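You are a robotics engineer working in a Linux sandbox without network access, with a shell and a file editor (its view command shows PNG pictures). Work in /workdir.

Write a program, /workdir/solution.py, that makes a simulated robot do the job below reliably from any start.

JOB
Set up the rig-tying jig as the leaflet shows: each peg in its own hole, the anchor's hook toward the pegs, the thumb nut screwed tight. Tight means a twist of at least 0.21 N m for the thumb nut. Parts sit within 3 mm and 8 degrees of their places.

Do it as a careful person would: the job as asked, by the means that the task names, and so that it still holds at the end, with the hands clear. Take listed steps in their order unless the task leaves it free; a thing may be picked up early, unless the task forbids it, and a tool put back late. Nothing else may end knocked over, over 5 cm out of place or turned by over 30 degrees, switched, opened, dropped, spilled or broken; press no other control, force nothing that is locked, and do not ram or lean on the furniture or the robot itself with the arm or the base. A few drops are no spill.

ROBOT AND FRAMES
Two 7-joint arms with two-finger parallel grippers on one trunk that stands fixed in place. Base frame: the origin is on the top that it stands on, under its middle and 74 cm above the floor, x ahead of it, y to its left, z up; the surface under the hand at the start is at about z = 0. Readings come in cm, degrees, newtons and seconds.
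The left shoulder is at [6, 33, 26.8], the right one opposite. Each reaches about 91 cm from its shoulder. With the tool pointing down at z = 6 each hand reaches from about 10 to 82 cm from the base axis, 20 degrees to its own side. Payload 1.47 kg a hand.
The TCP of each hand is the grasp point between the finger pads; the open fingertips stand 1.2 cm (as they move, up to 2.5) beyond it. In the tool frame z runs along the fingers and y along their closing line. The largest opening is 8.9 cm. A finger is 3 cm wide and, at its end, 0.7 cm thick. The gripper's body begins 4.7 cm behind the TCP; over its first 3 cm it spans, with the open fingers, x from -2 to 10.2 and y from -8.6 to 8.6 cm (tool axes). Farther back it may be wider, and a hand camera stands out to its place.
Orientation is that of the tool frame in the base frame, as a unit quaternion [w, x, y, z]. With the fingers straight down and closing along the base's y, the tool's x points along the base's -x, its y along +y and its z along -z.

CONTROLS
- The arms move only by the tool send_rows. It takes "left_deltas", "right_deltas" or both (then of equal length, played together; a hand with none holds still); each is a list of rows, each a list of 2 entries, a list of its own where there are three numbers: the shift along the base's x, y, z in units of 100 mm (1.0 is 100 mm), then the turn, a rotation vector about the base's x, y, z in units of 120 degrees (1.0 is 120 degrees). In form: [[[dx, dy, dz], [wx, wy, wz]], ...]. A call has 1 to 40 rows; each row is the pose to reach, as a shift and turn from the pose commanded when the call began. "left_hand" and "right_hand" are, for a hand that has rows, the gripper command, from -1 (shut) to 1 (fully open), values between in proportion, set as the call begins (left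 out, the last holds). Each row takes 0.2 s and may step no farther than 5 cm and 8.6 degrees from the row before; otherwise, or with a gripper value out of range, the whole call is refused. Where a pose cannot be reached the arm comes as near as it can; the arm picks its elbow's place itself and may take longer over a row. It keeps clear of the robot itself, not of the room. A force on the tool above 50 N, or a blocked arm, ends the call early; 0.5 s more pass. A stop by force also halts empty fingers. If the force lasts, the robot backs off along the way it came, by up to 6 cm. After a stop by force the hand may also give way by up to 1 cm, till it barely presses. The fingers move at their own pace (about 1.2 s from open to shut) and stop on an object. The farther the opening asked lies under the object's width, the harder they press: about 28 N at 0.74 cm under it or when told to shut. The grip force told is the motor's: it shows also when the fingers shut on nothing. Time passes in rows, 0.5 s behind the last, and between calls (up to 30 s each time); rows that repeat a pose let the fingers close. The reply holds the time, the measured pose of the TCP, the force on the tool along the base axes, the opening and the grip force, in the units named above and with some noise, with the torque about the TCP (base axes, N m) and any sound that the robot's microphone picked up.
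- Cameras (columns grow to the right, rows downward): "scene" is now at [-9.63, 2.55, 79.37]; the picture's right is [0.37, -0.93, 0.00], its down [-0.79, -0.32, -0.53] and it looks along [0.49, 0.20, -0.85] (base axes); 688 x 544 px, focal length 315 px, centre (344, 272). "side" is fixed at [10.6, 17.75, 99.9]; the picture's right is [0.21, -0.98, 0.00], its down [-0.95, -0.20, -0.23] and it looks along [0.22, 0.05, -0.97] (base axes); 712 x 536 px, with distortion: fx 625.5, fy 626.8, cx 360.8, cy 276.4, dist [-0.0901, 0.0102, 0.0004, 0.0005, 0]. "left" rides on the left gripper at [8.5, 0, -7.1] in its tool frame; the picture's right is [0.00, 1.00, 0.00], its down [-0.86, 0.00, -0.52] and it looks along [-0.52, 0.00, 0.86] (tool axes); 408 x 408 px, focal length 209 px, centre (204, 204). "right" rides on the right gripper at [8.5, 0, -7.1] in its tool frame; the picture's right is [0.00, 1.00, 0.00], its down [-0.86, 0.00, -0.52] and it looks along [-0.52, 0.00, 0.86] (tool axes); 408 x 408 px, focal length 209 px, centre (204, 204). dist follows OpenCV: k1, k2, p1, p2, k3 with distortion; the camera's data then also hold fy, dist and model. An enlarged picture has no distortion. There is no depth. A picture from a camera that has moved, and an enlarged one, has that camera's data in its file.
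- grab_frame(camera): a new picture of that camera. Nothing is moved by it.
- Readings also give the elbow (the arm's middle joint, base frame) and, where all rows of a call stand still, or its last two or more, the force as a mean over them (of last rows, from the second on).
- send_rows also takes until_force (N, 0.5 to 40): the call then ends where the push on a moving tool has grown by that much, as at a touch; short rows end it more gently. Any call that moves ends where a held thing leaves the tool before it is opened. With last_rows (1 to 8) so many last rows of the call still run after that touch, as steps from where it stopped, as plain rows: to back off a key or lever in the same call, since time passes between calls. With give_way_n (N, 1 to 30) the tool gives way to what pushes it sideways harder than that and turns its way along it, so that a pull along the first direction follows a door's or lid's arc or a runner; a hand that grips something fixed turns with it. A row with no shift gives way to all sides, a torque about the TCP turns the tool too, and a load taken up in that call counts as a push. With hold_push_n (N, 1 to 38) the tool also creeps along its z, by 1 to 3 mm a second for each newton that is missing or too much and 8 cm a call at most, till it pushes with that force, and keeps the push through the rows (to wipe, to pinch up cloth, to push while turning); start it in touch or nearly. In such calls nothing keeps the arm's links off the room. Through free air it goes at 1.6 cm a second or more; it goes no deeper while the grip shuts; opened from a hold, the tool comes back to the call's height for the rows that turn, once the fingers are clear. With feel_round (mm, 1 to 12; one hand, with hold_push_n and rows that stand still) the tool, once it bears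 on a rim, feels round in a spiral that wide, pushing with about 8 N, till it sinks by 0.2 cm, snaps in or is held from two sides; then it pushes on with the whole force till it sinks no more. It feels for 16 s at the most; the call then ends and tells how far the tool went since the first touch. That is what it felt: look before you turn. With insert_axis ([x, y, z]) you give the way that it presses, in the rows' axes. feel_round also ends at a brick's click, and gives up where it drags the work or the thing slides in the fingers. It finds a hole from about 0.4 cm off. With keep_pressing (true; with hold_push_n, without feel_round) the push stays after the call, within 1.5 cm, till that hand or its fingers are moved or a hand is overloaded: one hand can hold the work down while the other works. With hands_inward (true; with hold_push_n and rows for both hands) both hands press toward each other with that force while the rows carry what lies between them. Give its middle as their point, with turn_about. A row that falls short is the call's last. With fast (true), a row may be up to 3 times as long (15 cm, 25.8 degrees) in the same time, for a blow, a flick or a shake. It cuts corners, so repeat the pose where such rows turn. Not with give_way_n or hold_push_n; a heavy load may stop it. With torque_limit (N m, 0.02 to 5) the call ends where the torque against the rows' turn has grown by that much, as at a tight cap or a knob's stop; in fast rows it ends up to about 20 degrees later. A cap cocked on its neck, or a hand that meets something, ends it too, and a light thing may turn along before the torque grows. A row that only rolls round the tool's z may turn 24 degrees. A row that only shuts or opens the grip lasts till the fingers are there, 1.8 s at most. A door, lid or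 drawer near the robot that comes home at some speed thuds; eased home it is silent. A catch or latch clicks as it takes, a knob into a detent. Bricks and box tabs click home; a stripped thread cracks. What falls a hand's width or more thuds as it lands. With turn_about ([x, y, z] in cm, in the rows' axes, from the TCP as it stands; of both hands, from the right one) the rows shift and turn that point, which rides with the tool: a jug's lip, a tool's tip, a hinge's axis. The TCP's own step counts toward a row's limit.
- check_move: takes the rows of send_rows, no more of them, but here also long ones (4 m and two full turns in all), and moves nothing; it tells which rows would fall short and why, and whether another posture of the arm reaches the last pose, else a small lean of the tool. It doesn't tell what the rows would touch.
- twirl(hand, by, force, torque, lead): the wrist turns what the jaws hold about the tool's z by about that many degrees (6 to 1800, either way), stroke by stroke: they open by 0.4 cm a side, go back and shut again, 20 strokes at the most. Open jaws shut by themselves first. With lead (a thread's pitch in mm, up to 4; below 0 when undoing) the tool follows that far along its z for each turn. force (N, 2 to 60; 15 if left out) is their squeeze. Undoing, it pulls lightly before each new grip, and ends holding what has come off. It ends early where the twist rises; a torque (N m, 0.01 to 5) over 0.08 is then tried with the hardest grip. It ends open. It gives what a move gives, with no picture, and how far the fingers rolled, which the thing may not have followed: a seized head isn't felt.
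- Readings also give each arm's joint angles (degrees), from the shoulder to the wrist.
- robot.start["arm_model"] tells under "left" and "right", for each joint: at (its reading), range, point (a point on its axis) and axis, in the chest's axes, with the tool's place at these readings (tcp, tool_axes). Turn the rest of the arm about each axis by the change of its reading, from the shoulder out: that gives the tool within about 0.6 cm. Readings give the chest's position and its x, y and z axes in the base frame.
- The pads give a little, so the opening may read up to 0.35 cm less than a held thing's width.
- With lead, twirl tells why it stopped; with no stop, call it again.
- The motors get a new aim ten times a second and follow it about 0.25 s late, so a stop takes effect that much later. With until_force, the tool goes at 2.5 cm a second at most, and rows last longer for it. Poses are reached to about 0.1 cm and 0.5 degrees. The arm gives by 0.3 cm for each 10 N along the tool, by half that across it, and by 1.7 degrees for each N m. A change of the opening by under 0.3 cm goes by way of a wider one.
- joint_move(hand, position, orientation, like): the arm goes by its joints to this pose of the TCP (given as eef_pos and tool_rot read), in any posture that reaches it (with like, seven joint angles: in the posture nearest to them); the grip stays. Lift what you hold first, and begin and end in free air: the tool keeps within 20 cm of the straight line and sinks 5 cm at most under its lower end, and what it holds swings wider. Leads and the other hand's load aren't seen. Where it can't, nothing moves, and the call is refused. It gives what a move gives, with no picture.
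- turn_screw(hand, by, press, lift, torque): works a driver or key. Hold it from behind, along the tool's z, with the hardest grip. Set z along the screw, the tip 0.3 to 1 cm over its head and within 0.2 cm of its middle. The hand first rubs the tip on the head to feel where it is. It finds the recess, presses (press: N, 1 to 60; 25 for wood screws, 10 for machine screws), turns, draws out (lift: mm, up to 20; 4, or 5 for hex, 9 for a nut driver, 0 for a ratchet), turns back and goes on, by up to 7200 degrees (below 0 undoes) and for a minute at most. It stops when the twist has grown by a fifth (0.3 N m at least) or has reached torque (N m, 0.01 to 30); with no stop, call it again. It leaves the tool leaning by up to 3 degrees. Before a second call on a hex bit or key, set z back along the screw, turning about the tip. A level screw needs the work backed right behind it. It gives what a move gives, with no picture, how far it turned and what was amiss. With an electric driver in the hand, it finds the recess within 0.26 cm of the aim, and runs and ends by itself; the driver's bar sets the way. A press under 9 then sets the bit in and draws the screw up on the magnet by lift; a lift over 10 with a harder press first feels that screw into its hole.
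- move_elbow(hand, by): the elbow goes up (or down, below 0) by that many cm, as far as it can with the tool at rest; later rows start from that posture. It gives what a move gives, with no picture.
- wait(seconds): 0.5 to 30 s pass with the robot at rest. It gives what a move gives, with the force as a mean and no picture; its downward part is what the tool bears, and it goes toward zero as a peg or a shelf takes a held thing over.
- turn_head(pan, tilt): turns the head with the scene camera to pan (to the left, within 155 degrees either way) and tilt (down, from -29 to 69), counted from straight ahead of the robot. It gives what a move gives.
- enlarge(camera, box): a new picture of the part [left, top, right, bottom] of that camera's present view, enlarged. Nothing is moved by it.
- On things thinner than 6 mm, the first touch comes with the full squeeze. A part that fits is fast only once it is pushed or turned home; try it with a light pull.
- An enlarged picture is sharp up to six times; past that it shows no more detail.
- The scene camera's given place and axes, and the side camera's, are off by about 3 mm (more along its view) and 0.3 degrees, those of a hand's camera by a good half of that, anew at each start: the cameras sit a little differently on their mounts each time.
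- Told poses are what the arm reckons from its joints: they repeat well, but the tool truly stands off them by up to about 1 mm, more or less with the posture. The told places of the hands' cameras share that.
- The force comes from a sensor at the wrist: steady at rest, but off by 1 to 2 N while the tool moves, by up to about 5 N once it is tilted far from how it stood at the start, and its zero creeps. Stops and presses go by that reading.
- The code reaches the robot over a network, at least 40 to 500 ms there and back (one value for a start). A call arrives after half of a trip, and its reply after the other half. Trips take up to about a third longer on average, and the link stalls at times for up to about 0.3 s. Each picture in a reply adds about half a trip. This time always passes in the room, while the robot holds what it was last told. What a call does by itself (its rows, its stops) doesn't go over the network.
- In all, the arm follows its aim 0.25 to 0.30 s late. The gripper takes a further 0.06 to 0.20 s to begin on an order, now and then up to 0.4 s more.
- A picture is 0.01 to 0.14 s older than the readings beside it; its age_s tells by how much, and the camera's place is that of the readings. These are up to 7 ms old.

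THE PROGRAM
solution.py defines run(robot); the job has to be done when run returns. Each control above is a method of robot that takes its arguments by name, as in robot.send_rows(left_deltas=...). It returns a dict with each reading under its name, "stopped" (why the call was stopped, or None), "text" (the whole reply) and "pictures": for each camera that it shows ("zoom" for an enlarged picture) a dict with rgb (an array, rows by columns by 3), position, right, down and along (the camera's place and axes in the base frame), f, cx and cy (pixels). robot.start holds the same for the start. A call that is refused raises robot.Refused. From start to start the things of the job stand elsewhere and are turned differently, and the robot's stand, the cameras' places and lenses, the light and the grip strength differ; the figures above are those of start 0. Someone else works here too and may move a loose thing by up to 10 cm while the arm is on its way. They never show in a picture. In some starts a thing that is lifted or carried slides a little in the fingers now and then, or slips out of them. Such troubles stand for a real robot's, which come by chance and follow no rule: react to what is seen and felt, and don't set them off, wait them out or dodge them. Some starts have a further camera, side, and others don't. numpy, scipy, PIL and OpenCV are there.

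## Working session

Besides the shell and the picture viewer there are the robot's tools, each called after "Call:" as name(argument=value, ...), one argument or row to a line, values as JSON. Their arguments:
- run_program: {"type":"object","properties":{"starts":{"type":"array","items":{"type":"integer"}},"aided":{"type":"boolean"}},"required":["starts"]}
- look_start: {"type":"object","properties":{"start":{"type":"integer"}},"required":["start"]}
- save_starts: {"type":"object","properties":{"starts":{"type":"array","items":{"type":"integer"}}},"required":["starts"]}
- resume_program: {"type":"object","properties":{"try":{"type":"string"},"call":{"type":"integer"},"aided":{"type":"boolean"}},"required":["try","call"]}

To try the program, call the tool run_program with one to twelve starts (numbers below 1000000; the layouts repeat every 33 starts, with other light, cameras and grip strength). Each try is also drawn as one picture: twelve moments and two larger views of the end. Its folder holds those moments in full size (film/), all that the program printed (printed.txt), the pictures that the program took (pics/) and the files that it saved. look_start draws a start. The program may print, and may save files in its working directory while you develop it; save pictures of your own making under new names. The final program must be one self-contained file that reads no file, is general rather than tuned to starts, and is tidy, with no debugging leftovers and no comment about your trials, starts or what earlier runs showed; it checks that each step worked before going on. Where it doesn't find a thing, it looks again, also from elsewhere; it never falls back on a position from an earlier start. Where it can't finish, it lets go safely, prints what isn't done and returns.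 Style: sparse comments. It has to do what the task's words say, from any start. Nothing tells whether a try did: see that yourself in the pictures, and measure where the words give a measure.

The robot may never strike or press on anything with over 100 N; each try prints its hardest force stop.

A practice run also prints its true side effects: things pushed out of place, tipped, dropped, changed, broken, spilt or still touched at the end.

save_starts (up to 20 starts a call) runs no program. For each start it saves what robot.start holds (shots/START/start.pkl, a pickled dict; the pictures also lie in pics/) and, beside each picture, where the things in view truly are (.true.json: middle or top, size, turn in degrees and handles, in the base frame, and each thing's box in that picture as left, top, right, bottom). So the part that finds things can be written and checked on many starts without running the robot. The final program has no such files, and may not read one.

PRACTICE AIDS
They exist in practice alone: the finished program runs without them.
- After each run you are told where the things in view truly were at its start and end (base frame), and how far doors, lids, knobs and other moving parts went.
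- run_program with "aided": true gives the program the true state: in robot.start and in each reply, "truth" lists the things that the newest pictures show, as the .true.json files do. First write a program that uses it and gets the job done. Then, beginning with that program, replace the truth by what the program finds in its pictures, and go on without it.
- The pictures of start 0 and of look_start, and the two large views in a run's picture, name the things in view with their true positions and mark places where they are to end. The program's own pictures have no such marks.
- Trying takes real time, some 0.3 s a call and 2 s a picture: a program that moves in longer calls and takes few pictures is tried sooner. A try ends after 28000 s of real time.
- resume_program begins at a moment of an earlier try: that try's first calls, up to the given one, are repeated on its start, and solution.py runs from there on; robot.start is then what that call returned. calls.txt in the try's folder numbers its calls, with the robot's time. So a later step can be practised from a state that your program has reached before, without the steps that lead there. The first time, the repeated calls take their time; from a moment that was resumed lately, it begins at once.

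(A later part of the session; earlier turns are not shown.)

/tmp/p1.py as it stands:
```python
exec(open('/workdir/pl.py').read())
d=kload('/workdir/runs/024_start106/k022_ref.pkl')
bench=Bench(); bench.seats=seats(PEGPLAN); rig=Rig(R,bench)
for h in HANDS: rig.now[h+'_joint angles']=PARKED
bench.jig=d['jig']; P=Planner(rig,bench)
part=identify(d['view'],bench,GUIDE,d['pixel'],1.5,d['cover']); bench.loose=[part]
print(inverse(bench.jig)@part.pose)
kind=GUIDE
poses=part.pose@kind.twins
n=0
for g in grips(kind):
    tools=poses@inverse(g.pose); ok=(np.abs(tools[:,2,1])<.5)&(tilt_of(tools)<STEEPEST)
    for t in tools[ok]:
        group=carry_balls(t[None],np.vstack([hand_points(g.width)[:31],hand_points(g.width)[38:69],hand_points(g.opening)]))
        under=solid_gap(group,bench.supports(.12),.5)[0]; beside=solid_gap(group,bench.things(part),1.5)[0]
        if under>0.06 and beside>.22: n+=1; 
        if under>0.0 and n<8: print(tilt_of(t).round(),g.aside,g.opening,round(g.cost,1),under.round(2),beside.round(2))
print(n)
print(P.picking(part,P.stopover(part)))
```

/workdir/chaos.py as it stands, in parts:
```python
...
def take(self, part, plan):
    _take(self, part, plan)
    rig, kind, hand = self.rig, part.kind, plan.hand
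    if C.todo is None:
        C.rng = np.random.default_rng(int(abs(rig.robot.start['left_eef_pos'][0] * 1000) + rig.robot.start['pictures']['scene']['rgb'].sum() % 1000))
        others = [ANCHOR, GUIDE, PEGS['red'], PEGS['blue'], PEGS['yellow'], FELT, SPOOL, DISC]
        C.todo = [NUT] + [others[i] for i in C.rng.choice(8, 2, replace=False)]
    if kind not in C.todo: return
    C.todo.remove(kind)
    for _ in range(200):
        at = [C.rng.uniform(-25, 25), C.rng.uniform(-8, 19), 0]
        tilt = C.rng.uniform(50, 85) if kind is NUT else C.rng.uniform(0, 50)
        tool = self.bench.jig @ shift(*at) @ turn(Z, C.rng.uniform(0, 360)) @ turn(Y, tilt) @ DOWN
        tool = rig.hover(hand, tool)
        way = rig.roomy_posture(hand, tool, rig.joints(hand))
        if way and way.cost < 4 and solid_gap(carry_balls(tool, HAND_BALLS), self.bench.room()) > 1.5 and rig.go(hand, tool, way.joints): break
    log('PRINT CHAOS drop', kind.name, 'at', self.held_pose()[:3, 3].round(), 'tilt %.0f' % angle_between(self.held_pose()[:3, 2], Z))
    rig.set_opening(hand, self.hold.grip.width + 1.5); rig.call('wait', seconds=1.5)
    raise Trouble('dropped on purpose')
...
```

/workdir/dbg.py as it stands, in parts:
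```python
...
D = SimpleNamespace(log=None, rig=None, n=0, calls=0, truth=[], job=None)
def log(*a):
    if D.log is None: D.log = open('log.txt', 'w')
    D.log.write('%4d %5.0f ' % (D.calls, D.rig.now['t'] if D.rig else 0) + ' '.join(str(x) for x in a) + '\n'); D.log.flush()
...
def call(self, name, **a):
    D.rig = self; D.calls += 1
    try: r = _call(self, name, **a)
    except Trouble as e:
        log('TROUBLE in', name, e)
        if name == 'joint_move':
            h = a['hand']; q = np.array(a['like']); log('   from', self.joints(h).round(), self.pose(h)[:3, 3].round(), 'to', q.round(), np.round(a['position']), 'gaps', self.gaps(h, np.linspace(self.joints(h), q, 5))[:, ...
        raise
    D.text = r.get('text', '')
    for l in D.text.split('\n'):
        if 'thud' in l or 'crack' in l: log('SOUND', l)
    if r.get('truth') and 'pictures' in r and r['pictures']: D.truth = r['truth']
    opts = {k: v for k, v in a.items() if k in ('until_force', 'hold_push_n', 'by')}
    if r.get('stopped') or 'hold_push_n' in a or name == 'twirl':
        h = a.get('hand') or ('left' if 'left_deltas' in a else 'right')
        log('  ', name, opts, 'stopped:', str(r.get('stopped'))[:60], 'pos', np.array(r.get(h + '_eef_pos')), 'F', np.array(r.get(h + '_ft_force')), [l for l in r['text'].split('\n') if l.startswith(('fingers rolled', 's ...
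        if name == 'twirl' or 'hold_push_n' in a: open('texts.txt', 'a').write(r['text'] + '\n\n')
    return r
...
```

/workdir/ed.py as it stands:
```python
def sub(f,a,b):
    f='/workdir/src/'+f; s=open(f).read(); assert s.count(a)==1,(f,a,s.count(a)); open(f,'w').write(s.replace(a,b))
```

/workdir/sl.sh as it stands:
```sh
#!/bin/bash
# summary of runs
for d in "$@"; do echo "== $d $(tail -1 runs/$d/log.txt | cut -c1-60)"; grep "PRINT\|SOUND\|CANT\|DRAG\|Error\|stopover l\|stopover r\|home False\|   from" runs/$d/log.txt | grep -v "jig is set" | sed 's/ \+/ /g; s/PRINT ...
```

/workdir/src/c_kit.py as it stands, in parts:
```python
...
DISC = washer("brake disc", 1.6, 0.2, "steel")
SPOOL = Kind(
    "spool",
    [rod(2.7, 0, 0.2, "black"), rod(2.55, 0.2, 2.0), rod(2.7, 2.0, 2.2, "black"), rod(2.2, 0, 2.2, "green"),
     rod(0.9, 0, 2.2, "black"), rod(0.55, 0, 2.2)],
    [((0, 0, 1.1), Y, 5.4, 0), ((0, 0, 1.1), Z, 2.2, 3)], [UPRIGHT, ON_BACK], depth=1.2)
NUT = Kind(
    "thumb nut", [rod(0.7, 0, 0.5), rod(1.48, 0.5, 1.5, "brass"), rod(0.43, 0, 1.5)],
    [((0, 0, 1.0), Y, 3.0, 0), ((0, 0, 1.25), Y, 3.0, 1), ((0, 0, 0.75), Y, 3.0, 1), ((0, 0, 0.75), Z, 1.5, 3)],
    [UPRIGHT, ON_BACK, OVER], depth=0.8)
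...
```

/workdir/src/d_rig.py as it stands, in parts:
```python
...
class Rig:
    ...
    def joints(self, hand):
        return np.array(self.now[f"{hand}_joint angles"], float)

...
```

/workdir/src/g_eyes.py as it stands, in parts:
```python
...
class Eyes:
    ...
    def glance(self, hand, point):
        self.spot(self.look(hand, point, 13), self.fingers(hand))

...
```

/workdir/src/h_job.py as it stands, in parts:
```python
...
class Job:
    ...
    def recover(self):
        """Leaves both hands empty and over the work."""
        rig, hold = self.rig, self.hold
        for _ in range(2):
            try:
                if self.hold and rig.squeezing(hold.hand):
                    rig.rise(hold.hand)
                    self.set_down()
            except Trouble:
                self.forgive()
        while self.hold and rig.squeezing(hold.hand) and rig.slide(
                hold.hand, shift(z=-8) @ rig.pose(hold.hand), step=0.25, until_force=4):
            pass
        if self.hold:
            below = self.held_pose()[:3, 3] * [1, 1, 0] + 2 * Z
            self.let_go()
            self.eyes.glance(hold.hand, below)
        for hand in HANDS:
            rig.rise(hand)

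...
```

```bash
cd /workdir && cat > /tmp/e3.py <<'EOF'
from ed import sub
sub('h_job.py', '''            self.eyes.glance(hold.hand, below)
''', '''            if not any(seat.tried and not seat.filled for seat in self.bench.seats):
                self.eyes.glance(hold.hand, below)
''')
EOF
PYTHONPATH=. python /tmp/e3.py; python /tmp/p1.py | tail -30 | cut -c1-200
python - <<'EOF'
s=open('/workdir/chaos.py').read()
s=s.replace("FELT, SPOOL, DISC]","FELT, SPOOL, NUT]").replace("C.todo = [NUT]","C.todo = [DISC]")
open('/workdir/chaos.py','w').write(s)
s=open('/workdir/dbg.py').read()
s=s.replace("    D.text = r.get('text', '')\n","    D.text = r.get('text', '')\n    if name == 'joint_move' and np.abs(self.joints(a['hand']) - a['like']).max() > 15: log('DEVIATES', self.joints(a['hand']).round(), np.round(a['like']))\n")
open('/workdir/dbg.py','w').write(s)
EOF
sed -i 's/PRINT\\|SOUND/PRINT\\|DEVI\\|SOUND/' sl.sh; python build.py dbg.py chaos.py
```

```text
        0.44,  0.44,  0.44,  0.44,  0.44,  0.44,  1.75,  1.75,  1.75,  1.75,  1.75,  1.75,  1.75,  1.75,  1.75,  1.75,  1.75,  1.75,  1.75,  1.75,  1.75,  1.75,  1.75,
        1.75, 10.  , 10.  , 10.  , 10.  , 10.  , 10.34, 11.  , 11.53, 11.88, 12.  , 11.88, 11.54, 11.  , 10.35, 10.  , 10.  , 10.  , 10.  , 10.  , 10.  , 10.  , 10.  ,
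       10.  , 10.34, 11.  , 11.53, 11.88, 12.  , 11.88, 11.54, 11.  , 10.35, 10.  , 10.  , 10.  , 10.  , 10.44, 10.44, 10.44, 10.44, 10.44, 10.78, 11.43, 11.97, 12.32,
       12.44, 12.32, 11.97, 11.44, 10.79, 10.44, 10.44, 10.44, 10.44, 10.44, 10.44, 10.44, 10.44, 10.44, 10.78, 11.43, 11.97, 12.32, 12.44, 12.32, 11.97, 11.44, 10.79,
       10.44, 10.44, 10.44, 10.44, 11.75, 11.75, 11.75, 11.75, 11.75, 12.09, 12.75, 13.28, 13.63, 13.75, 13.63, 13.29, 12.75, 12.1 , 11.75, 11.75, 11.75, 11.75, 11.75,
       11.75, 11.75, 11.75, 11.75, 12.09, 12.75, 13.28, 13.63, 13.75, 13.63, 13.29, 12.75, 12.1 , 11.75, 11.75, 11.75, 11.75, 10.  , 10.  , 10.  , 10.  , 10.  , 10.34,
       11.  , 11.53, 11.88, 12.  , 11.88, 11.54, 11.  , 10.35, 10.  , 10.  , 10.  , 10.  , 10.  , 10.  , 10.  , 10.  , 10.  , 10.34, 11.  , 11.53, 11.88, 12.  , 11.88,
       11.54, 11.  , 10.35, 10.  , 10.  , 10.  , 10.  , 10.44, 10.44, 10.44, 10.44, 10.44, 10.78, 11.43, 11.97, 12.32, 12.44, 12.32, 11.97, 11.44, 10.79, 10.44, 10.44,
       10.44, 10.44, 10.44, 10.44, 10.44, 10.44, 10.44, 10.78, 11.43, 11.97, 12.32, 12.44, 12.32, 11.97, 11.44, 10.79, 10.44, 10.44, 10.44, 10.44, 11.75, 11.75, 11.75,
       11.75, 11.75, 12.09, 12.75, 13.28, 13.63, 13.75, 13.63, 13.29, 12.75, 12.1 , 11.75, 11.75, 11.75, 11.75, 11.75, 11.75, 11.75, 11.75, 11.75, 12.09, 12.75, 13.28,
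       13.63, 13.75, 13.63, 13.29, 12.75, 12.1 , 11.75, 11.75, 11.75, 11.75, 10.  , 10.  , 10.  , 10.  , 10.  , 10.34, 11.  , 11.53, 11.88, 12.  , 11.88, 11.54, 11.  ,
       10.35, 10.  , 10.  , 10.  , 10.  , 10.  , 10.  , 10.  , 10.  , 10.  , 10.34, 11.  , 11.53, 11.88, 12.  , 11.88, 11.54, 11.  , 10.35, 10.  , 10.  , 10.  , 10.  ,
       10.44, 10.44, 10.44, 10.44, 10.44, 10.78, 11.43, 11.97, 12.32, 12.44, 12.32, 11.97, 11.44, 10.79, 10.44, 10.44, 10.44, 10.44, 10.44, 10.44, 10.44, 10.44, 10.44,
       10.78, 11.43, 11.97, 12.32, 12.44, 12.32, 11.97, 11.44, 10.79, 10.44, 10.44, 10.44, 10.44, 11.75, 11.75, 11.75, 11.75, 11.75, 12.09, 12.75, 13.28, 13.63, 13.75,
       13.63, 13.29, 12.75, 12.1 , 11.75, 11.75, 11.75, 11.75, 11.75, 11.75, 11.75, 11.75, 11.75, 12.09, 12.75, 13.28, 13.63, 13.75, 13.63, 13.29, 12.75, 12.1 , 11.75,
       11.75, 11.75, 11.75, 13.  , 13.68, 14.28, 14.73, 14.97, 14.97, 14.73, 14.29, 13.69, 13.01, 13.  , 13.  , 13.  , 13.  , 13.  , 13.  , 13.  , 13.  , 13.  , 13.68,
       14.28, 14.73, 14.97, 14.97, 14.73, 14.29, 13.69, 13.01, 13.  , 13.  , 13.  , 13.  , 13.  , 13.  , 13.  , 13.  , 13.44, 14.12, 14.72, 15.17, 15.41, 15.41, 15.17,
       14.73, 14.13, 13.44, 13.44, 13.44, 13.44, 13.44, 13.44, 13.44, 13.44, 13.44, 13.44, 14.12, 14.72, 15.17, 15.41, 15.41, 15.17, 14.73, 14.13, 13.44, 13.44, 13.44,
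       13.44, 13.44, 13.44, 13.44, 13.44, 13.44, 14.75, 15.43, 16.03, 16.48, 16.72, 16.72, 16.48, 16.04, 15.44, 14.76, 14.75, 14.75, 14.75, 14.75, 14.75, 14.75, 14.75,
       14.75, 14.75, 15.43, 16.03, 16.48, 16.72, 16.72, 16.48, 16.04, 15.44, 14.76, 14.75, 14.75, 14.75, 14.75, 14.75, 14.75, 14.75, 14.75, 13.  , 13.68, 14.28, 14.73,
       14.97, 14.97, 14.73, 14.29, 13.69, 13.01, 13.  , 13.  , 13.  , 13.  , 13.  , 13.  , 13.  , 13.  , 13.  , 13.68, 14.28, 14.73, 14.97, 14.97, 14.73, 14.29, 13.69,
       13.01, 13.  , 13.  , 13.  , 13.  , 13.  , 13.  , 13.  , 13.  , 13.44, 14.12, 14.72, 15.17, 15.41, 15.41, 15.17, 14.73, 14.13, 13.44, 13.44, 13.44, 13.44, 13.44,
       13.44, 13.44, 13.44, 13.44, 13.44, 14.12, 14.72, 15.17, 15.41, 15.41, 15.17, 14.73, 14.13, 13.44, 13.44, 13.44, 13.44, 13.44, 13.44, 13.44, 13.44, 13.44, 14.75,
       15.43, 16.03, 16.48, 16.72, 16.72, 16.48, 16.04, 15.44, 14.76, 14.75, 14.75, 14.75, 14.75, 14.75, 14.75, 14.75, 14.75, 14.75, 15.43, 16.03, 16.48, 16.72, 16.72,
       16.48, 16.04, 15.44, 14.76, 14.75, 14.75, 14.75, 14.75, 14.75, 14.75, 14.75, 14.75, 13.  , 13.68, 14.28, 14.73, 14.97, 14.97, 14.73, 14.29, 13.69, 13.01, 13.  ,
       13.  , 13.  , 13.  , 13.  , 13.  , 13.  , 13.  , 13.  , 13.68, 14.28, 14.73, 14.97, 14.97, 14.73, 14.29, 13.69, 13.01, 13.  , 13.  , 13.  , 13.  , 13.  , 13.  ,
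       13.  , 13.  , 13.44, 14.12, 14.72, 15.17, 15.41, 15.41, 15.17, 14.73, 14.13, 13.44, 13.44, 13.44, 13.44, 13.44, 13.44, 13.44, 13.44, 13.44, 13.44, 14.12, 14.72,
       15.17, 15.41, 15.41, 15.17, 14.73, 14.13, 13.44, 13.44, 13.44, 13.44, 13.44, 13.44, 13.44, 13.44, 13.44, 14.75, 15.43, 16.03, 16.48, 16.72, 16.72, 16.48, 16.04,
       15.44, 14.76, 14.75, 14.75, 14.75, 14.75, 14.75, 14.75, 14.75, 14.75, 14.75, 15.43, 16.03, 16.48, 16.72, 16.72, 16.48, 16.04, 15.44, 14.76, 14.75, 14.75, 14.75,
       14.75, 14.75, 14.75, 14.75, 14.75]), steepest=66.0, seat=None, floor=np.float64(1.26), spare=0.0), slack=0.0)
```

Call:
run_program(
  starts=[109,106,78,111,113,117,104,107],
  aided=true,
)

```text
start 109: the program ran to its end; ended at 3020 s after 1065 calls; force stops 0; side effects: none; picture: runs/030_start109/film.png
truly, at the start (base frame, cm): red peg middle [14.4, 20.5, 2.3], turned 54.0 degrees; blue peg middle [17.1, 18.3, 0.7], turned 62.0 degrees; yellow peg middle [41.6, 28.3, 3.5], turned -109.0 degrees; blue peg middle [39.6, 16.4, 3.5], turned 24.0 degrees; red peg middle [21.9, 7.7, 3.5], turned 73.0 degrees; hook anchor middle [49.1, 2.6, 3.4], turned -6.0 degrees; line guide middle [39.0, -20.9, 3.8], turned 143.0 degrees; felt pad middle [24.7, -20.5, 2.3], turned -90.0 degrees; leader spool middle [15.5, -19.5, 1.1], turned 82.0 degrees; brake disc middle [42.2, -4.0, 2.2], turned -90.0 degrees; thumb nut middle [44.3, -9.4, 2.0], turned -56.0 degrees; green peg middle [29.7, 32.0, 3.6], turned -90.0 degrees; jig kit board middle [35.2, 3.0, 1.3], turned -90.0 degrees; jig base middle [30.2, 3.0, 4.2], turned -90.0 degrees; jig leaflet middle [62.7, 3.0, 13.3], turned -90.0 degrees; yellow reel cloth middle [62.4, 33.5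, 1.4], its own corners [[54.8, 42.9, 0.1], [53.9, 26.5, 0.1], [68.3, 25.3, 0.1], [69.6, 43.9, 0.1]], 37% lying open
truly, at the end (base frame, cm): red peg middle [14.4, 20.5, 2.3], turned 54.0 degrees; blue peg middle [17.1, 18.3, 0.7], turned 62.0 degrees; yellow peg middle [41.6, 28.3, 3.5], turned -109.0 degrees; blue peg middle [39.6, 16.4, 3.5], turned 24.0 degrees; red peg middle [21.9, 7.7, 3.5], turned 73.0 degrees; hook anchor middle [52.6, 6.8, 3.1], turned 179.0 degrees; line guide middle [39.0, -20.9, 3.8], turned 143.0 degrees; felt pad middle [24.7, -20.5, 2.3], turned -90.0 degrees; leader spool middle [15.5, -19.5, 1.1], turned 82.0 degrees; brake disc middle [42.2, -4.0, 2.2], turned -90.0 degrees; thumb nut middle [44.3, -9.4, 2.0], turned -56.0 degrees; red boot sock middle [17.7, 54.4, 0.5], its own corners (two of the hem, then the upper outer ends) [[35.7, 50.1, 0.8], [18.3, 62.8, 0.3], [-1.6, 52.8, 0.3], [2.0, 46.5, 1.2]], the middle of its top edge [20.5, 53.3, 0.6], 100% lying open; red boot sock middle [17.7, 48.1, 0.3], its own corners (two of the hem, then the upper outer ends) [[35.8, 43.8, 0.6], [18.3, 56.5, 0.1], [-1.8, 46.6, 0.2], [2.0, 40.0, 0.6]], the middle of its top edge [20.5, 47.0, 0.2], 100% lying open
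Trying again: the anchor is not where it was.
Trying again: dropped on purpose.
Trying again: the anchor is not where it was.
Trying again: the anchor is not where it was.
Trying again: the anchor is not where it was.
Trying again: the anchor is not where it was.
Trying again: the anchor is not where it was.
Trying again: the anchor is not where it was.
Trying again: the anchor is not where it was.
Trying again: the anchor is not where it was.
Trying again: the anchor is not where it was.
Trying again: the anchor is not where it was.
Trying again: the anchor is not where it was.
Trying again: the anchor is not where it was.
Trying again: the anchor was not found.
Trying again: the anchor is not where it was.
Trying again: the anchor is not where it was.
Trying again: the anchor is not where it was.
Trying again: the anchor is not where it was.
Trying again: the anchor is not where it was.
Stopped because the anchor could not be fitted. Not done: anchor, guide, red peg, blue peg, yellow peg, blue peg, red peg, felt pad, spool, brake disc, thumb nut.

start 106: the program ran to its end; ended at 1252 s after 514 calls; force stops 0; side effects: none; picture: runs/030_start106/film.png
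truly, at the start (base frame, cm): red peg middle [14.2, 12.3, 2.3], turned 92.0 degrees; blue peg middle [43.6, 46.5, 3.5], turned -98.0 degrees; yellow peg middle [19.3, 34.4, 3.5], turned 99.0 degrees; blue peg middle [21.4, 28.6, 3.5], turned 42.0 degrees; red peg middle [20.1, 12.3, 3.5], turned 64.0 degrees; hook anchor middle [15.7, 45.9, 2.2], turned 170.0 degrees; line guide middle [48.1, 28.7, 3.8], turned -156.0 degrees; felt pad middle [24.7, -10.5, 2.3], turned -90.0 degrees; leader spool middle [15.8, -9.4, 1.1], turned -166.0 degrees; brake disc middle [42.2, 6.0, 2.2], turned -90.0 degrees; thumb nut middle [31.9, -19.4, 2.0], turned 37.0 degrees; green peg middle [29.7, 42.0, 3.6], turned -90.0 degrees; jig base middle [30.2, 13.0, 4.2], turned -90.0 degrees; jig kit board middle [35.2, 13.0, 1.3], turned -90.0 degrees; jig leaflet middle [62.7, 13.0, 13.3], turned -90.0 degrees; green bait towel middle [51.9, 63.0, 1.6], its own corners [[40.9, 54.5, 1.2], [62.0, 55.3, 0.3], [59.9, 73.2, 0.6], [43.4, 69.9, 3.9]], 37% lying open
truly, at the end (base frame, cm): red peg middle [33.0, 7.0, 4.2], turned 61.0 degrees; blue peg middle [27.4, 10.6, 4.2], turned -152.0 degrees; yellow peg middle [32.9, 14.2, 4.2], turned 168.0 degrees; blue peg middle [27.3, 21.3, 4.2], turned 27.0 degrees; red peg middle [32.9, 25.0, 4.2], turned -29.0 degrees; hook anchor middle [30.2, 28.1, 4.1], turned -90.0 degrees; line guide middle [30.2, 3.4, 4.5], turned -90.0 degrees; felt pad middle [30.2, -1.6, 3.3], turned -45.0 degrees; leader spool middle [30.2, -1.6, 4.6], turned 127.0 degrees; brake disc middle [30.2, -1.6, 5.8], turned 164.0 degrees; thumb nut middle [30.2, -1.6, 6.7], turned 25.0 degrees; red boot sock middle [17.7, 64.4, 0.5], its own corners (two of the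 hem, then the upper outer ends) [[35.7, 60.1, 0.8], [18.3, 72.8, 0.3], [-1.6, 62.8, 0.3], [2.0, 56.5, 1.2]], the middle of its top edge [20.5, 63.3, 0.6], 100% lying open; red boot sock middle [17.7, 58.1, 0.3], its own corners (two of the hem, then the upper outer ends) [[35.8, 53.8, 0.6], [18.3, 66.5, 0.1], [-1.8, 56.6, 0.2], [2.0, 50.0, 0.6]], the middle of its top edge [20.5, 57.0, 0.2], 100% lying open
Trying again: dropped on purpose.
Trying again: dropped on purpose.
Trying again: dropped on purpose.
The jig is set up.

start 78: the program ran to its end; ended at 1297 s after 637 calls; force stops 0; side effects: none; picture: runs/030_start78/film.png
truly, at the start (base frame, cm): red peg middle [43.3, 28.1, 3.5], turned 98.0 degrees; blue peg middle [44.8, 4.8, 3.5], turned -67.0 degrees; yellow peg middle [39.5, 6.4, 3.5], turned 162.0 degrees; blue peg middle [40.3, 26.5, 3.5], turned -71.0 degrees; red peg middle [17.0, -4.4, 2.3], turned -113.0 degrees; hook anchor middle [22.0, 40.4, 1.0], turned 176.0 degrees; line guide middle [20.1, 25.7, 3.8], turned 128.0 degrees; felt pad middle [24.7, -20.5, 2.3], turned -90.0 degrees; leader spool middle [42.6, -24.2, 2.3], turned 135.0 degrees; brake disc middle [42.2, -4.0, 2.2], turned -90.0 degrees; thumb nut middle [47.8, 19.7, 2.0], turned -121.0 degrees; green peg middle [29.7, 32.0, 3.6], turned -90.0 degrees; jig leaflet middle [62.7, 3.0, 13.3], turned -90.0 degrees; jig base middle [30.2, 3.0, 4.2], turned -90.0 degrees; jig kit board middle [35.2, 3.0, 1.3], turned -90.0 degrees; yellow reel cloth middle [62.4, 33.5, 1.4], its own corners [[54.8, 42.9, 0.1], [53.9, 26.5, 0.1], [68.3, 25.3, 0.1], [69.6, 43.9, 0.1]], 37% lying open
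truly, at the end (base frame, cm): red peg middle [33.0, 15.1, 4.2], turned -172.0 degrees; blue peg middle [27.4, 11.5, 4.2], turned -65.0 degrees; yellow peg middle [33.0, 4.3, 4.2], turned 177.0 degrees; blue peg middle [27.4, 0.7, 4.2], turned 1.0 degrees; red peg middle [32.9, -3.0, 4.2], turned -177.0 degrees; hook anchor middle [30.2, 18.2, 4.1], turned -90.0 degrees; line guide middle [30.1, -6.5, 4.5], turned 90.0 degrees; felt pad middle [30.2, -11.5, 3.3], turned -74.0 degrees; leader spool middle [30.2, -11.6, 4.6], turned -66.0 degrees; brake disc middle [30.1, -11.5, 5.8], turned 68.0 degrees; thumb nut middle [30.2, -11.5, 6.7], turned 156.0 degrees; red boot sock middle [17.7, 54.4, 0.5], its own corners (two of the hem, then the upper outer ends) [[35.7, 50.1, 0.8], [18.3, 62.8, 0.3], [-1.6, 52.8, 0.3], [2.0, 46.5, 1.2]], the middle of its top edge [20.5, 53.3, 0.6], 100% lying open; red boot sock middle [17.7, 48.1, 0.3], its own corners (two of the hem, then the upper outer ends) [[35.8, 43.8, 0.6], [18.3, 56.5, 0.1], [-1.8, 46.6, 0.2], [2.0, 40.0, 0.6]], the middle of its top edge [20.5, 47.0, 0.2], 100% lying open
Trying again: dropped on purpose.
Trying again: dropped on purpose.
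Trying again: the spool is not where it was.
Trying again: dropped on purpose.
Trying again: a part slipped out of the fingers.
The jig is set up.

start 111: the program ran to its end; ended at 1215 s after 560 calls; force stops 0; side effects: none; picture: runs/030_start111/film.png
truly, at the start (base frame, cm): red peg middle [43.3, 28.1, 3.5], turned 98.0 degrees; blue peg middle [44.8, 4.8, 3.5], turned -67.0 degrees; yellow peg middle [39.5, 6.4, 3.5], turned 162.0 degrees; blue peg middle [40.3, 26.5, 3.5], turned -71.0 degrees; red peg middle [17.0, -4.4, 2.3], turned -113.0 degrees; hook anchor middle [22.0, 40.4, 1.0], turned 176.0 degrees; line guide middle [20.1, 25.7, 3.8], turned 128.0 degrees; felt pad middle [24.7, -20.5, 2.3], turned -90.0 degrees; leader spool middle [42.6, -24.2, 2.3], turned 135.0 degrees; brake disc middle [42.2, -4.0, 2.2], turned -90.0 degrees; thumb nut middle [47.8, 19.7, 2.0], turned -121.0 degrees; green bait towel middle [51.9, 53.0, 1.6], its own corners [[40.9, 44.4, 1.2], [62.0, 45.2, 0.3], [59.9, 63.2, 0.6], [43.4, 59.9, 3.9]], 37% lying open; jig base middle [30.2, 3.0, 4.2], turned -90.0 degrees; yellow reel cloth middle [62.4, 33.4, 1.4], its own corners [[54.8, 42.9, 0.1], [53.9, 26.5, 0.1], [68.3, 25.3, 0.1], [69.6, 43.9, 0.1]], 37% lying open; green peg middle [29.7, 32.0, 3.6], turned -90.0 degrees; jig kit board middle [35.2, 3.0, 1.3], turned -90.0 degrees
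truly, at the end (base frame, cm): red peg middle [33.0, -3.1, 4.2], turned 169.0 degrees; blue peg middle [27.3, 11.4, 4.2], turned -70.0 degrees; yellow peg middle [33.0, 4.1, 4.2], turned 144.0 degrees; blue peg middle [27.4, 0.6, 4.2], turned -118.0 degrees; red peg middle [33.0, 15.0, 4.2], turned 6.0 degrees; hook anchor middle [30.2, 18.1, 4.1], turned -89.0 degrees; line guide middle [30.2, -6.6, 4.5], turned 90.0 degrees; felt pad middle [30.1, -11.7, 3.3], turned -93.0 degrees; leader spool middle [30.1, -11.6, 4.6], turned 134.0 degrees; brake disc middle [30.2, -11.6, 5.8], turned 132.0 degrees; thumb nut middle [30.2, -11.6, 6.7], turned 176.0 degrees; red boot sock middle [17.7, 54.4, 0.5], its own corners (two of the hem, then the upper outer ends) [[35.8, 50.0, 0.8], [18.4, 62.8, 0.3], [-1.6, 52.8, 0.3], [2.0, 46.5, 1.2]], the middle of its top edge [20.5, 53.3, 0.6], 100% lying open; red boot sock middle [17.7, 48.1, 0.3], its own corners (two of the hem, then the upper outer ends) [[35.8, 43.7, 0.6], [18.3, 56.5, 0.1], [-1.7, 46.6, 0.2], [2.0, 40.0, 0.6]], the middle of its top edge [20.5, 46.9, 0.2], 100% lying open
Trying again: dropped on purpose.
Trying again: dropped on purpose.
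Trying again: dropped on purpose.
Trying again: a part slipped out of the fingers.
Trying again: a part slipped out of the fingers.
Trying again: a part slipped out of the fingers.
Trying again: a part slipped out of the fingers.
Trying again: a part slipped out of the fingers.
Trying again: a part slipped out of the fingers.
Trying again: a part slipped out of the fingers.
The jig is set up.

start 113: the program ran to its end; ended at 1119 s after 513 calls; force stops 0; side effects: none; picture: runs/030_start113/film.png
truly, at the start (base frame, cm): red peg middle [16.8, 55.8, 2.3], turned -95.0 degrees; blue peg middle [46.8, 49.0, 3.5], turned -118.0 degrees; yellow peg middle [17.7, 30.1, 2.3], turned 91.0 degrees; blue peg middle [19.8, 36.7, 3.5], turned -121.0 degrees; red peg middle [15.0, 43.5, 2.3], turned 125.0 degrees; hook anchor middle [48.7, 44.9, 3.4], turned 2.0 degrees; line guide middle [27.6, 56.9, 3.8], turned -145.0 degrees; felt pad middle [24.7, -0.5, 2.3], turned -90.0 degrees; leader spool middle [17.1, -0.9, 1.8], turned 26.0 degrees; brake disc middle [42.2, 16.0, 2.2], turned -90.0 degrees; thumb nut middle [46.8, -0.7, 2.0], turned 90.0 degrees; jig leaflet middle [62.7, 23.0, 13.3], turned -90.0 degrees; jig base middle [30.2, 23.0, 4.2], turned -90.0 degrees; jig kit board middle [35.2, 23.0, 1.3], turned -90.0 degrees; red boot sock middle [17.7, 74.4, 0.5], its own corners (two of the hem, then the upper outer ends) [[35.8, 70.0, 0.8], [18.4, 82.8, 0.3], [-1.6, 72.8, 0.3], [2.0, 66.5, 1.2]], the middle of its top edge [20.5, 73.3, 0.6], 100% lying open; red boot sock middle [17.7, 68.1, 0.3], its own corners (two of the hem, then the upper outer ends) [[35.8, 63.7, 0.6], [18.3, 76.5, 0.1], [-1.7, 66.6, 0.2], [2.0, 60.0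, 0.6]], the middle of its top edge [20.5, 66.9, 0.2], 100% lying open
truly, at the end (base frame, cm): red peg middle [33.0, 17.0, 4.2], turned -114.0 degrees; blue peg middle [27.4, 20.5, 4.2], turned 74.0 degrees; yellow peg middle [33.0, 24.2, 4.2], turned 71.0 degrees; blue peg middle [27.4, 31.4, 4.2], turned -77.0 degrees; red peg middle [33.0, 35.0, 4.2], turned 169.0 degrees; hook anchor middle [30.2, 38.1, 4.1], turned -90.0 degrees; line guide middle [30.2, 13.3, 4.5], turned 90.0 degrees; felt pad middle [30.2, 8.4, 3.3], turned 133.0 degrees; leader spool middle [30.2, 8.4, 4.6], turned -146.0 degrees; brake disc middle [30.2, 8.4, 5.8], turned -100.0 degrees; thumb nut middle [30.2, 8.4, 6.7], turned 112.0 degrees; red boot sock middle [17.7, 74.4, 0.5], its own corners (two of the hem, then the upper outer ends) [[35.8, 70.0, 0.8], [18.4, 82.8, 0.3], [-1.6, 72.8, 0.3], [2.0, 66.5, 1.2]], the middle of its top edge [20.5, 73.3, 0.6], 100% lying open; red boot sock middle [17.7, 68.1, 0.3], its own corners (two of the hem, then the upper outer ends) [[35.8, 63.7, 0.6], [18.3, 76.5, 0.1], [-1.7, 66.6, 0.2], [2.0, 60.0, 0.6]], the middle of its top edge [20.5, 66.9, 0.2], 100% lying open; green peg middle [29.7, 52.0, 3.6], turned -90.0 degrees
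Trying again: dropped on purpose.
Trying again: the anchor is not where it was.
Trying again: dropped on purpose.
Trying again: dropped on purpose.
The jig is set up.

start 117: the program ran to its end; ended at 1103 s after 481 calls; force stops 0; side effects: none; picture: runs/030_start117/film.png
truly, at the start (base frame, cm): red peg middle [41.3, 5.8, 3.5], turned 179.0 degrees; blue peg middle [42.6, 39.3, 0.7], turned -180.0 degrees; yellow peg middle [19.4, 33.8, 3.5], turned 142.0 degrees; blue peg middle [47.3, 2.9, 3.5], turned 89.0 degrees; red peg middle [50.6, 20.2, 3.5], turned 125.0 degrees; hook anchor middle [19.8, 21.7, 3.4], turned 162.0 degrees; line guide middle [22.2, 10.6, 3.8], turned 73.0 degrees; felt pad middle [24.7, -20.5, 2.3], turned -90.0 degrees; leader spool middle [37.8, -22.5, 2.3], turned -70.0 degrees; brake disc middle [42.2, -4.0, 2.2], turned -90.0 degrees; thumb nut middle [30.4, -30.5, 2.0], turned 39.0 degrees; green peg middle [29.7, 32.0, 3.6], turned -90.0 degrees; jig kit board middle [35.2, 3.0, 1.3], turned -90.0 degrees; jig base middle [30.2, 3.0, 4.2], turned -90.0 degrees; jig leaflet middle [62.7, 3.0, 13.3], turned -90.0 degrees; yellow reel cloth middle [62.4, 33.5, 1.4], its own corners [[54.8, 42.9, 0.1], [53.9, 26.5, 0.1], [68.3, 25.3, 0.1], [69.6, 43.9, 0.1]], 37% lying open
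truly, at the end (base frame, cm): red peg middle [33.0, 15.0, 4.2], turned 149.0 degrees; blue peg middle [27.3, 0.6, 4.2], turned -76.0 degrees; yellow peg middle [32.9, 4.2, 4.2], turned -132.0 degrees; blue peg middle [27.3, 11.4, 4.2], turned 102.0 degrees; red peg middle [33.0, -3.0, 4.2], turned 123.0 degrees; hook anchor middle [30.1, 18.2, 4.1], turned -89.0 degrees; line guide middle [30.2, -6.6, 4.5], turned 90.0 degrees; felt pad middle [30.2, -11.6, 3.3], turned -30.0 degrees; leader spool middle [30.2, -11.6, 4.6], turned -105.0 degrees; brake disc middle [30.2, -11.6, 5.8], turned -152.0 degrees; thumb nut middle [30.2, -11.6, 6.7], turned -5.0 degrees; red boot sock middle [17.7, 54.4, 0.5], its own corners (two of the hem, then the upper outer ends) [[35.7, 50.1, 0.8], [18.3, 62.8, 0.3], [-1.6, 52.8, 0.3], [2.0, 46.5, 1.2]], the middle of its top edge [20.5, 53.3, 0.6], 100% lying open; red boot sock middle [17.7, 48.1, 0.3], its own corners (two of the hem, then the upper outer ends) [[35.8, 43.8, 0.6], [18.3, 56.5, 0.1], [-1.8, 46.6, 0.2], [2.0, 40.0, 0.6]], the middle of its top edge [20.5, 47.0, 0.2], 100% lying open
Trying again: the yellow peg is not where it was.
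Trying again: dropped on purpose.
Trying again: a part slipped out of the fingers.
Trying again: dropped on purpose.
Trying again: dropped on purpose.
Trying again: a part slipped out of the fingers.
The jig is set up.

start 104: the program ran to its end; ended at 1133 s after 480 calls; force stops 0; side effects: none; picture: runs/030_start104/film.png
truly, at the start (base frame, cm): red peg middle [16.9, 9.5, 2.3], turned 124.0 degrees; blue peg middle [39.7, 26.3, 3.5], turned 99.0 degrees; yellow peg middle [18.6, 31.6, 2.3], turned 121.0 degrees; blue peg middle [45.4, 10.6, 3.5], turned 82.0 degrees; red peg middle [39.4, 3.5, 3.5], turned -122.0 degrees; hook anchor middle [27.4, 40.5, 1.7], turned -122.0 degrees; line guide middle [49.2, 16.7, 3.8], turned 125.0 degrees; felt pad middle [24.7, -20.5, 2.3], turned -90.0 degrees; leader spool middle [16.6, -11.0, 1.7], turned -118.0 degrees; brake disc middle [42.2, -4.0, 2.2], turned -90.0 degrees; thumb nut middle [47.3, -13.8, 2.0], turned -31.0 degrees; green peg middle [29.7, 32.0, 3.6], turned -90.0 degrees; yellow reel cloth middle [62.4, 33.5, 1.4], its own corners [[54.8, 42.9, 0.1], [53.9, 26.5, 0.1], [68.3, 25.3, 0.1], [69.6, 43.9, 0.1]], 37% lying open; green bait towel middle [51.9, 53.0, 1.6], its own corners [[40.9, 44.5, 1.2], [62.0, 45.3, 0.3], [59.9, 63.2, 0.6], [43.4, 59.9, 3.9]], 37% lying open; jig base middle [30.2, 3.0, 4.2], turned -90.0 degrees; jig kit board middle [35.2, 3.0, 1.3], turned -90.0 degrees
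truly, at the end (base frame, cm): red peg middle [33.0, -2.9, 4.2], turned 90.0 degrees; blue peg middle [27.4, 11.4, 4.2], turned 65.0 degrees; yellow peg middle [32.9, 4.2, 4.2], turned 86.0 degrees; blue peg middle [27.4, 0.6, 4.2], turned -70.0 degrees; red peg middle [33.0, 15.0, 4.2], turned -108.0 degrees; hook anchor middle [30.2, 18.2, 4.1], turned -91.0 degrees; line guide middle [30.2, -6.6, 4.5], turned 90.0 degrees; felt pad middle [30.2, -11.7, 3.3], turned -96.0 degrees; leader spool middle [30.2, -11.6, 4.6], turned -73.0 degrees; brake disc middle [30.1, -11.6, 5.8], turned -2.0 degrees; thumb nut middle [30.2, -11.6, 6.7], turned -68.0 degrees; red boot sock middle [17.7, 54.4, 0.5], its own corners (two of the hem, then the upper outer ends) [[35.7, 50.1, 0.8], [18.3, 62.8, 0.3], [-1.6, 52.8, 0.3], [2.0, 46.5, 1.2]], the middle of its top edge [20.5, 53.3, 0.6], 100% lying open; red boot sock middle [17.7, 48.1, 0.3], its own corners (two of the hem, then the upper outer ends) [[35.8, 43.7, 0.6], [18.3, 56.5, 0.1], [-1.8, 46.6, 0.2], [2.0, 40.0, 0.6]], the middle of its top edge [20.5, 47.0, 0.2], 100% lying open
Trying again: dropped on purpose.
Trying again: the fingers did not close well on the blue peg.
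Trying again: dropped on purpose.
Trying again: dropped on purpose.
Trying again: a part slipped out of the fingers.
The jig is set up.

start 107: the program ran to its end; ended at 1093 s after 552 calls; force stops 0; side effects: none; picture: runs/030_start107/film.png
truly, at the start (base frame, cm): red peg middle [15.6, 21.1, 2.3], turned 58.0 degrees; blue peg middle [32.3, 36.7, 3.5], turned -36.0 degrees; yellow peg middle [47.4, 18.5, 3.5], turned -38.0 degrees; blue peg middle [47.4, 24.8, 3.5], turned -145.0 degrees; red peg middle [45.7, 21.7, 3.5], turned -32.0 degrees; hook anchor middle [37.0, 40.7, 1.0], turned 40.0 degrees; line guide middle [41.8, 13.3, 3.8], turned -105.0 degrees; felt pad middle [24.7, -20.5, 2.3], turned -90.0 degrees; leader spool middle [30.7, -29.6, 2.3], turned -40.0 degrees; brake disc middle [42.2, -4.0, 2.2], turned -90.0 degrees; thumb nut middle [42.9, -18.9, 2.0], turned 60.0 degrees; green peg middle [29.7, 32.0, 3.6], turned -90.0 degrees; jig leaflet middle [62.7, 3.1, 13.3], turned -90.0 degrees; jig base middle [30.2, 3.0, 4.2], turned -90.0 degrees; jig kit board middle [35.2, 3.0, 1.3], turned -90.0 degrees; yellow reel cloth middle [62.4, 33.5, 1.4], its own corners [[54.8, 42.9, 0.1], [53.9, 26.5, 0.1], [68.3, 25.3, 0.1], [69.6, 43.9, 0.1]], 37% lying open
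truly, at the end (base frame, cm): red peg middle [33.0, 15.1, 4.2], turned 36.0 degrees; blue peg middle [27.4, 0.7, 4.2], turned -59.0 degrees; yellow peg middle [33.0, 4.3, 4.2], turned -41.0 degrees; blue peg middle [27.3, 11.4, 4.2], turned -133.0 degrees; red peg middle [33.0, -3.0, 4.2], turned 45.0 degrees; hook anchor middle [30.2, 18.2, 4.1], turned -90.0 degrees; line guide middle [30.2, -6.6, 4.5], turned -90.0 degrees; felt pad middle [30.1, -11.6, 3.3], turned 13.0 degrees; leader spool middle [30.1, -11.6, 4.6], turned -13.0 degrees; brake disc middle [30.2, -11.6, 5.8], turned -19.0 degrees; thumb nut middle [30.2, -11.5, 6.7], turned 26.0 degrees; red boot sock middle [17.7, 54.4, 0.5], its own corners (two of the hem, then the upper outer ends) [[35.7, 50.1, 0.8], [18.3, 62.8, 0.3], [-1.6, 52.8, 0.3], [2.0, 46.5, 1.2]], the middle of its top edge [20.5, 53.3, 0.6], 100% lying open; red boot sock middle [17.7, 48.1, 0.3], its own corners (two of the hem, then the upper outer ends) [[35.8, 43.8, 0.6], [18.3, 56.5, 0.1], [-1.8, 46.6, 0.2], [2.0, 40.0, 0.6]], the middle of its top edge [20.5, 47.0, 0.2], 100% lying open
Trying again: dropped on purpose.
Trying again: dropped on purpose.
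Trying again: dropped on purpose.
Trying again: a part slipped out of the fingers.
The jig is set up.
```

```bash
cd /workdir && ls && ls runs | tail -12 && wc -l src/*.py && cat sl.sh lg.sh
```

```text
build.py
chaos.py
dbg.py
ds.py
ed.py
fl.sh
k0.py
kl.py
km.py
lg.sh
lint.py
m1.py
m2.py
meas.py
mk_probe.py
mk_probe2.py
mont.py
p_data.py
p_disc.py
p_disc_base.py
p_lim.py
p_phys.py
pc.py
pics
pl.py
probe_base.py
probe_jm.py
probe_lib.py
runs
shots
sl.sh
sm.py
solution.py
src
src_v1
src_v2
src_v3
src_v4
src_v5
src_v6
start0
summ.py
t_arm.py
t_base.py
t_base2.py
t_base3.py
t_base4.py
t_cal.py
t_close.py
t_closed.py
t_dbg.py
t_dim.py
t_dist.py
t_gap.py
t_groove.py
t_h3.py
t_hand.py
t_hand2.py
t_id1.py
t_jm.py
t_jm2.py
t_leaf.py
t_lim.py
t_lim2.py
t_lim3.py
t_map.py
t_marg.py
t_near.py
t_park.py
t_ph.py
t_plate.py
t_push.py
t_r3.py
t_ref.py
t_ref2.py
t_sc.py
t_seat.py
t_seat2.py
t_seed.py
t_slip.py
t_spot.py
t_sup.py
t_sup2.py
t_syn.py
t_syn2.py
t_vp.py
t_wb.py
t_why.py
t_why2.py
tile.py
top.py
v
vt.py
026_start78
027_start78
028_start78
029_start78
030_start104
030_start106
030_start107
030_start109
030_start111
030_start113
030_start117
030_start78
   159 src/a_base.py
   132 src/b_arm.py
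   255 src/c_kit.py
   208 src/d_rig.py
   454 src/e_see.py
   232 src/f_plan.py
   281 src/g_eyes.py
   338 src/h_job.py
  2059 total
#!/bin/bash
# summary of runs
for d in "$@"; do echo "== $d $(tail -1 runs/$d/log.txt | cut -c1-60)"; grep "PRINT\|DEVI\|SOUND\|CANT\|DRAG\|Error\|stopover l\|stopover r\|home False\|   from" runs/$d/log.txt | grep -v "jig is set" | sed 's/ \+/ /g; s/PRINT Trying again: //' | cut -c1-${W:-170}; done
#!/bin/bash
# lg.sh RUN from to
awk -v a=$2 -v b=$3 '$1>=a && $1<=b' runs/$1/log.txt | grep -v "jig_here\|^.\{11\}    [a-z ]* at \[" | sed 's/ \+/ /g; s/stopped: stopped in //; s/ hand)//; s/the force on the tool changed/F/' | cut -c1-${W:-175}
```

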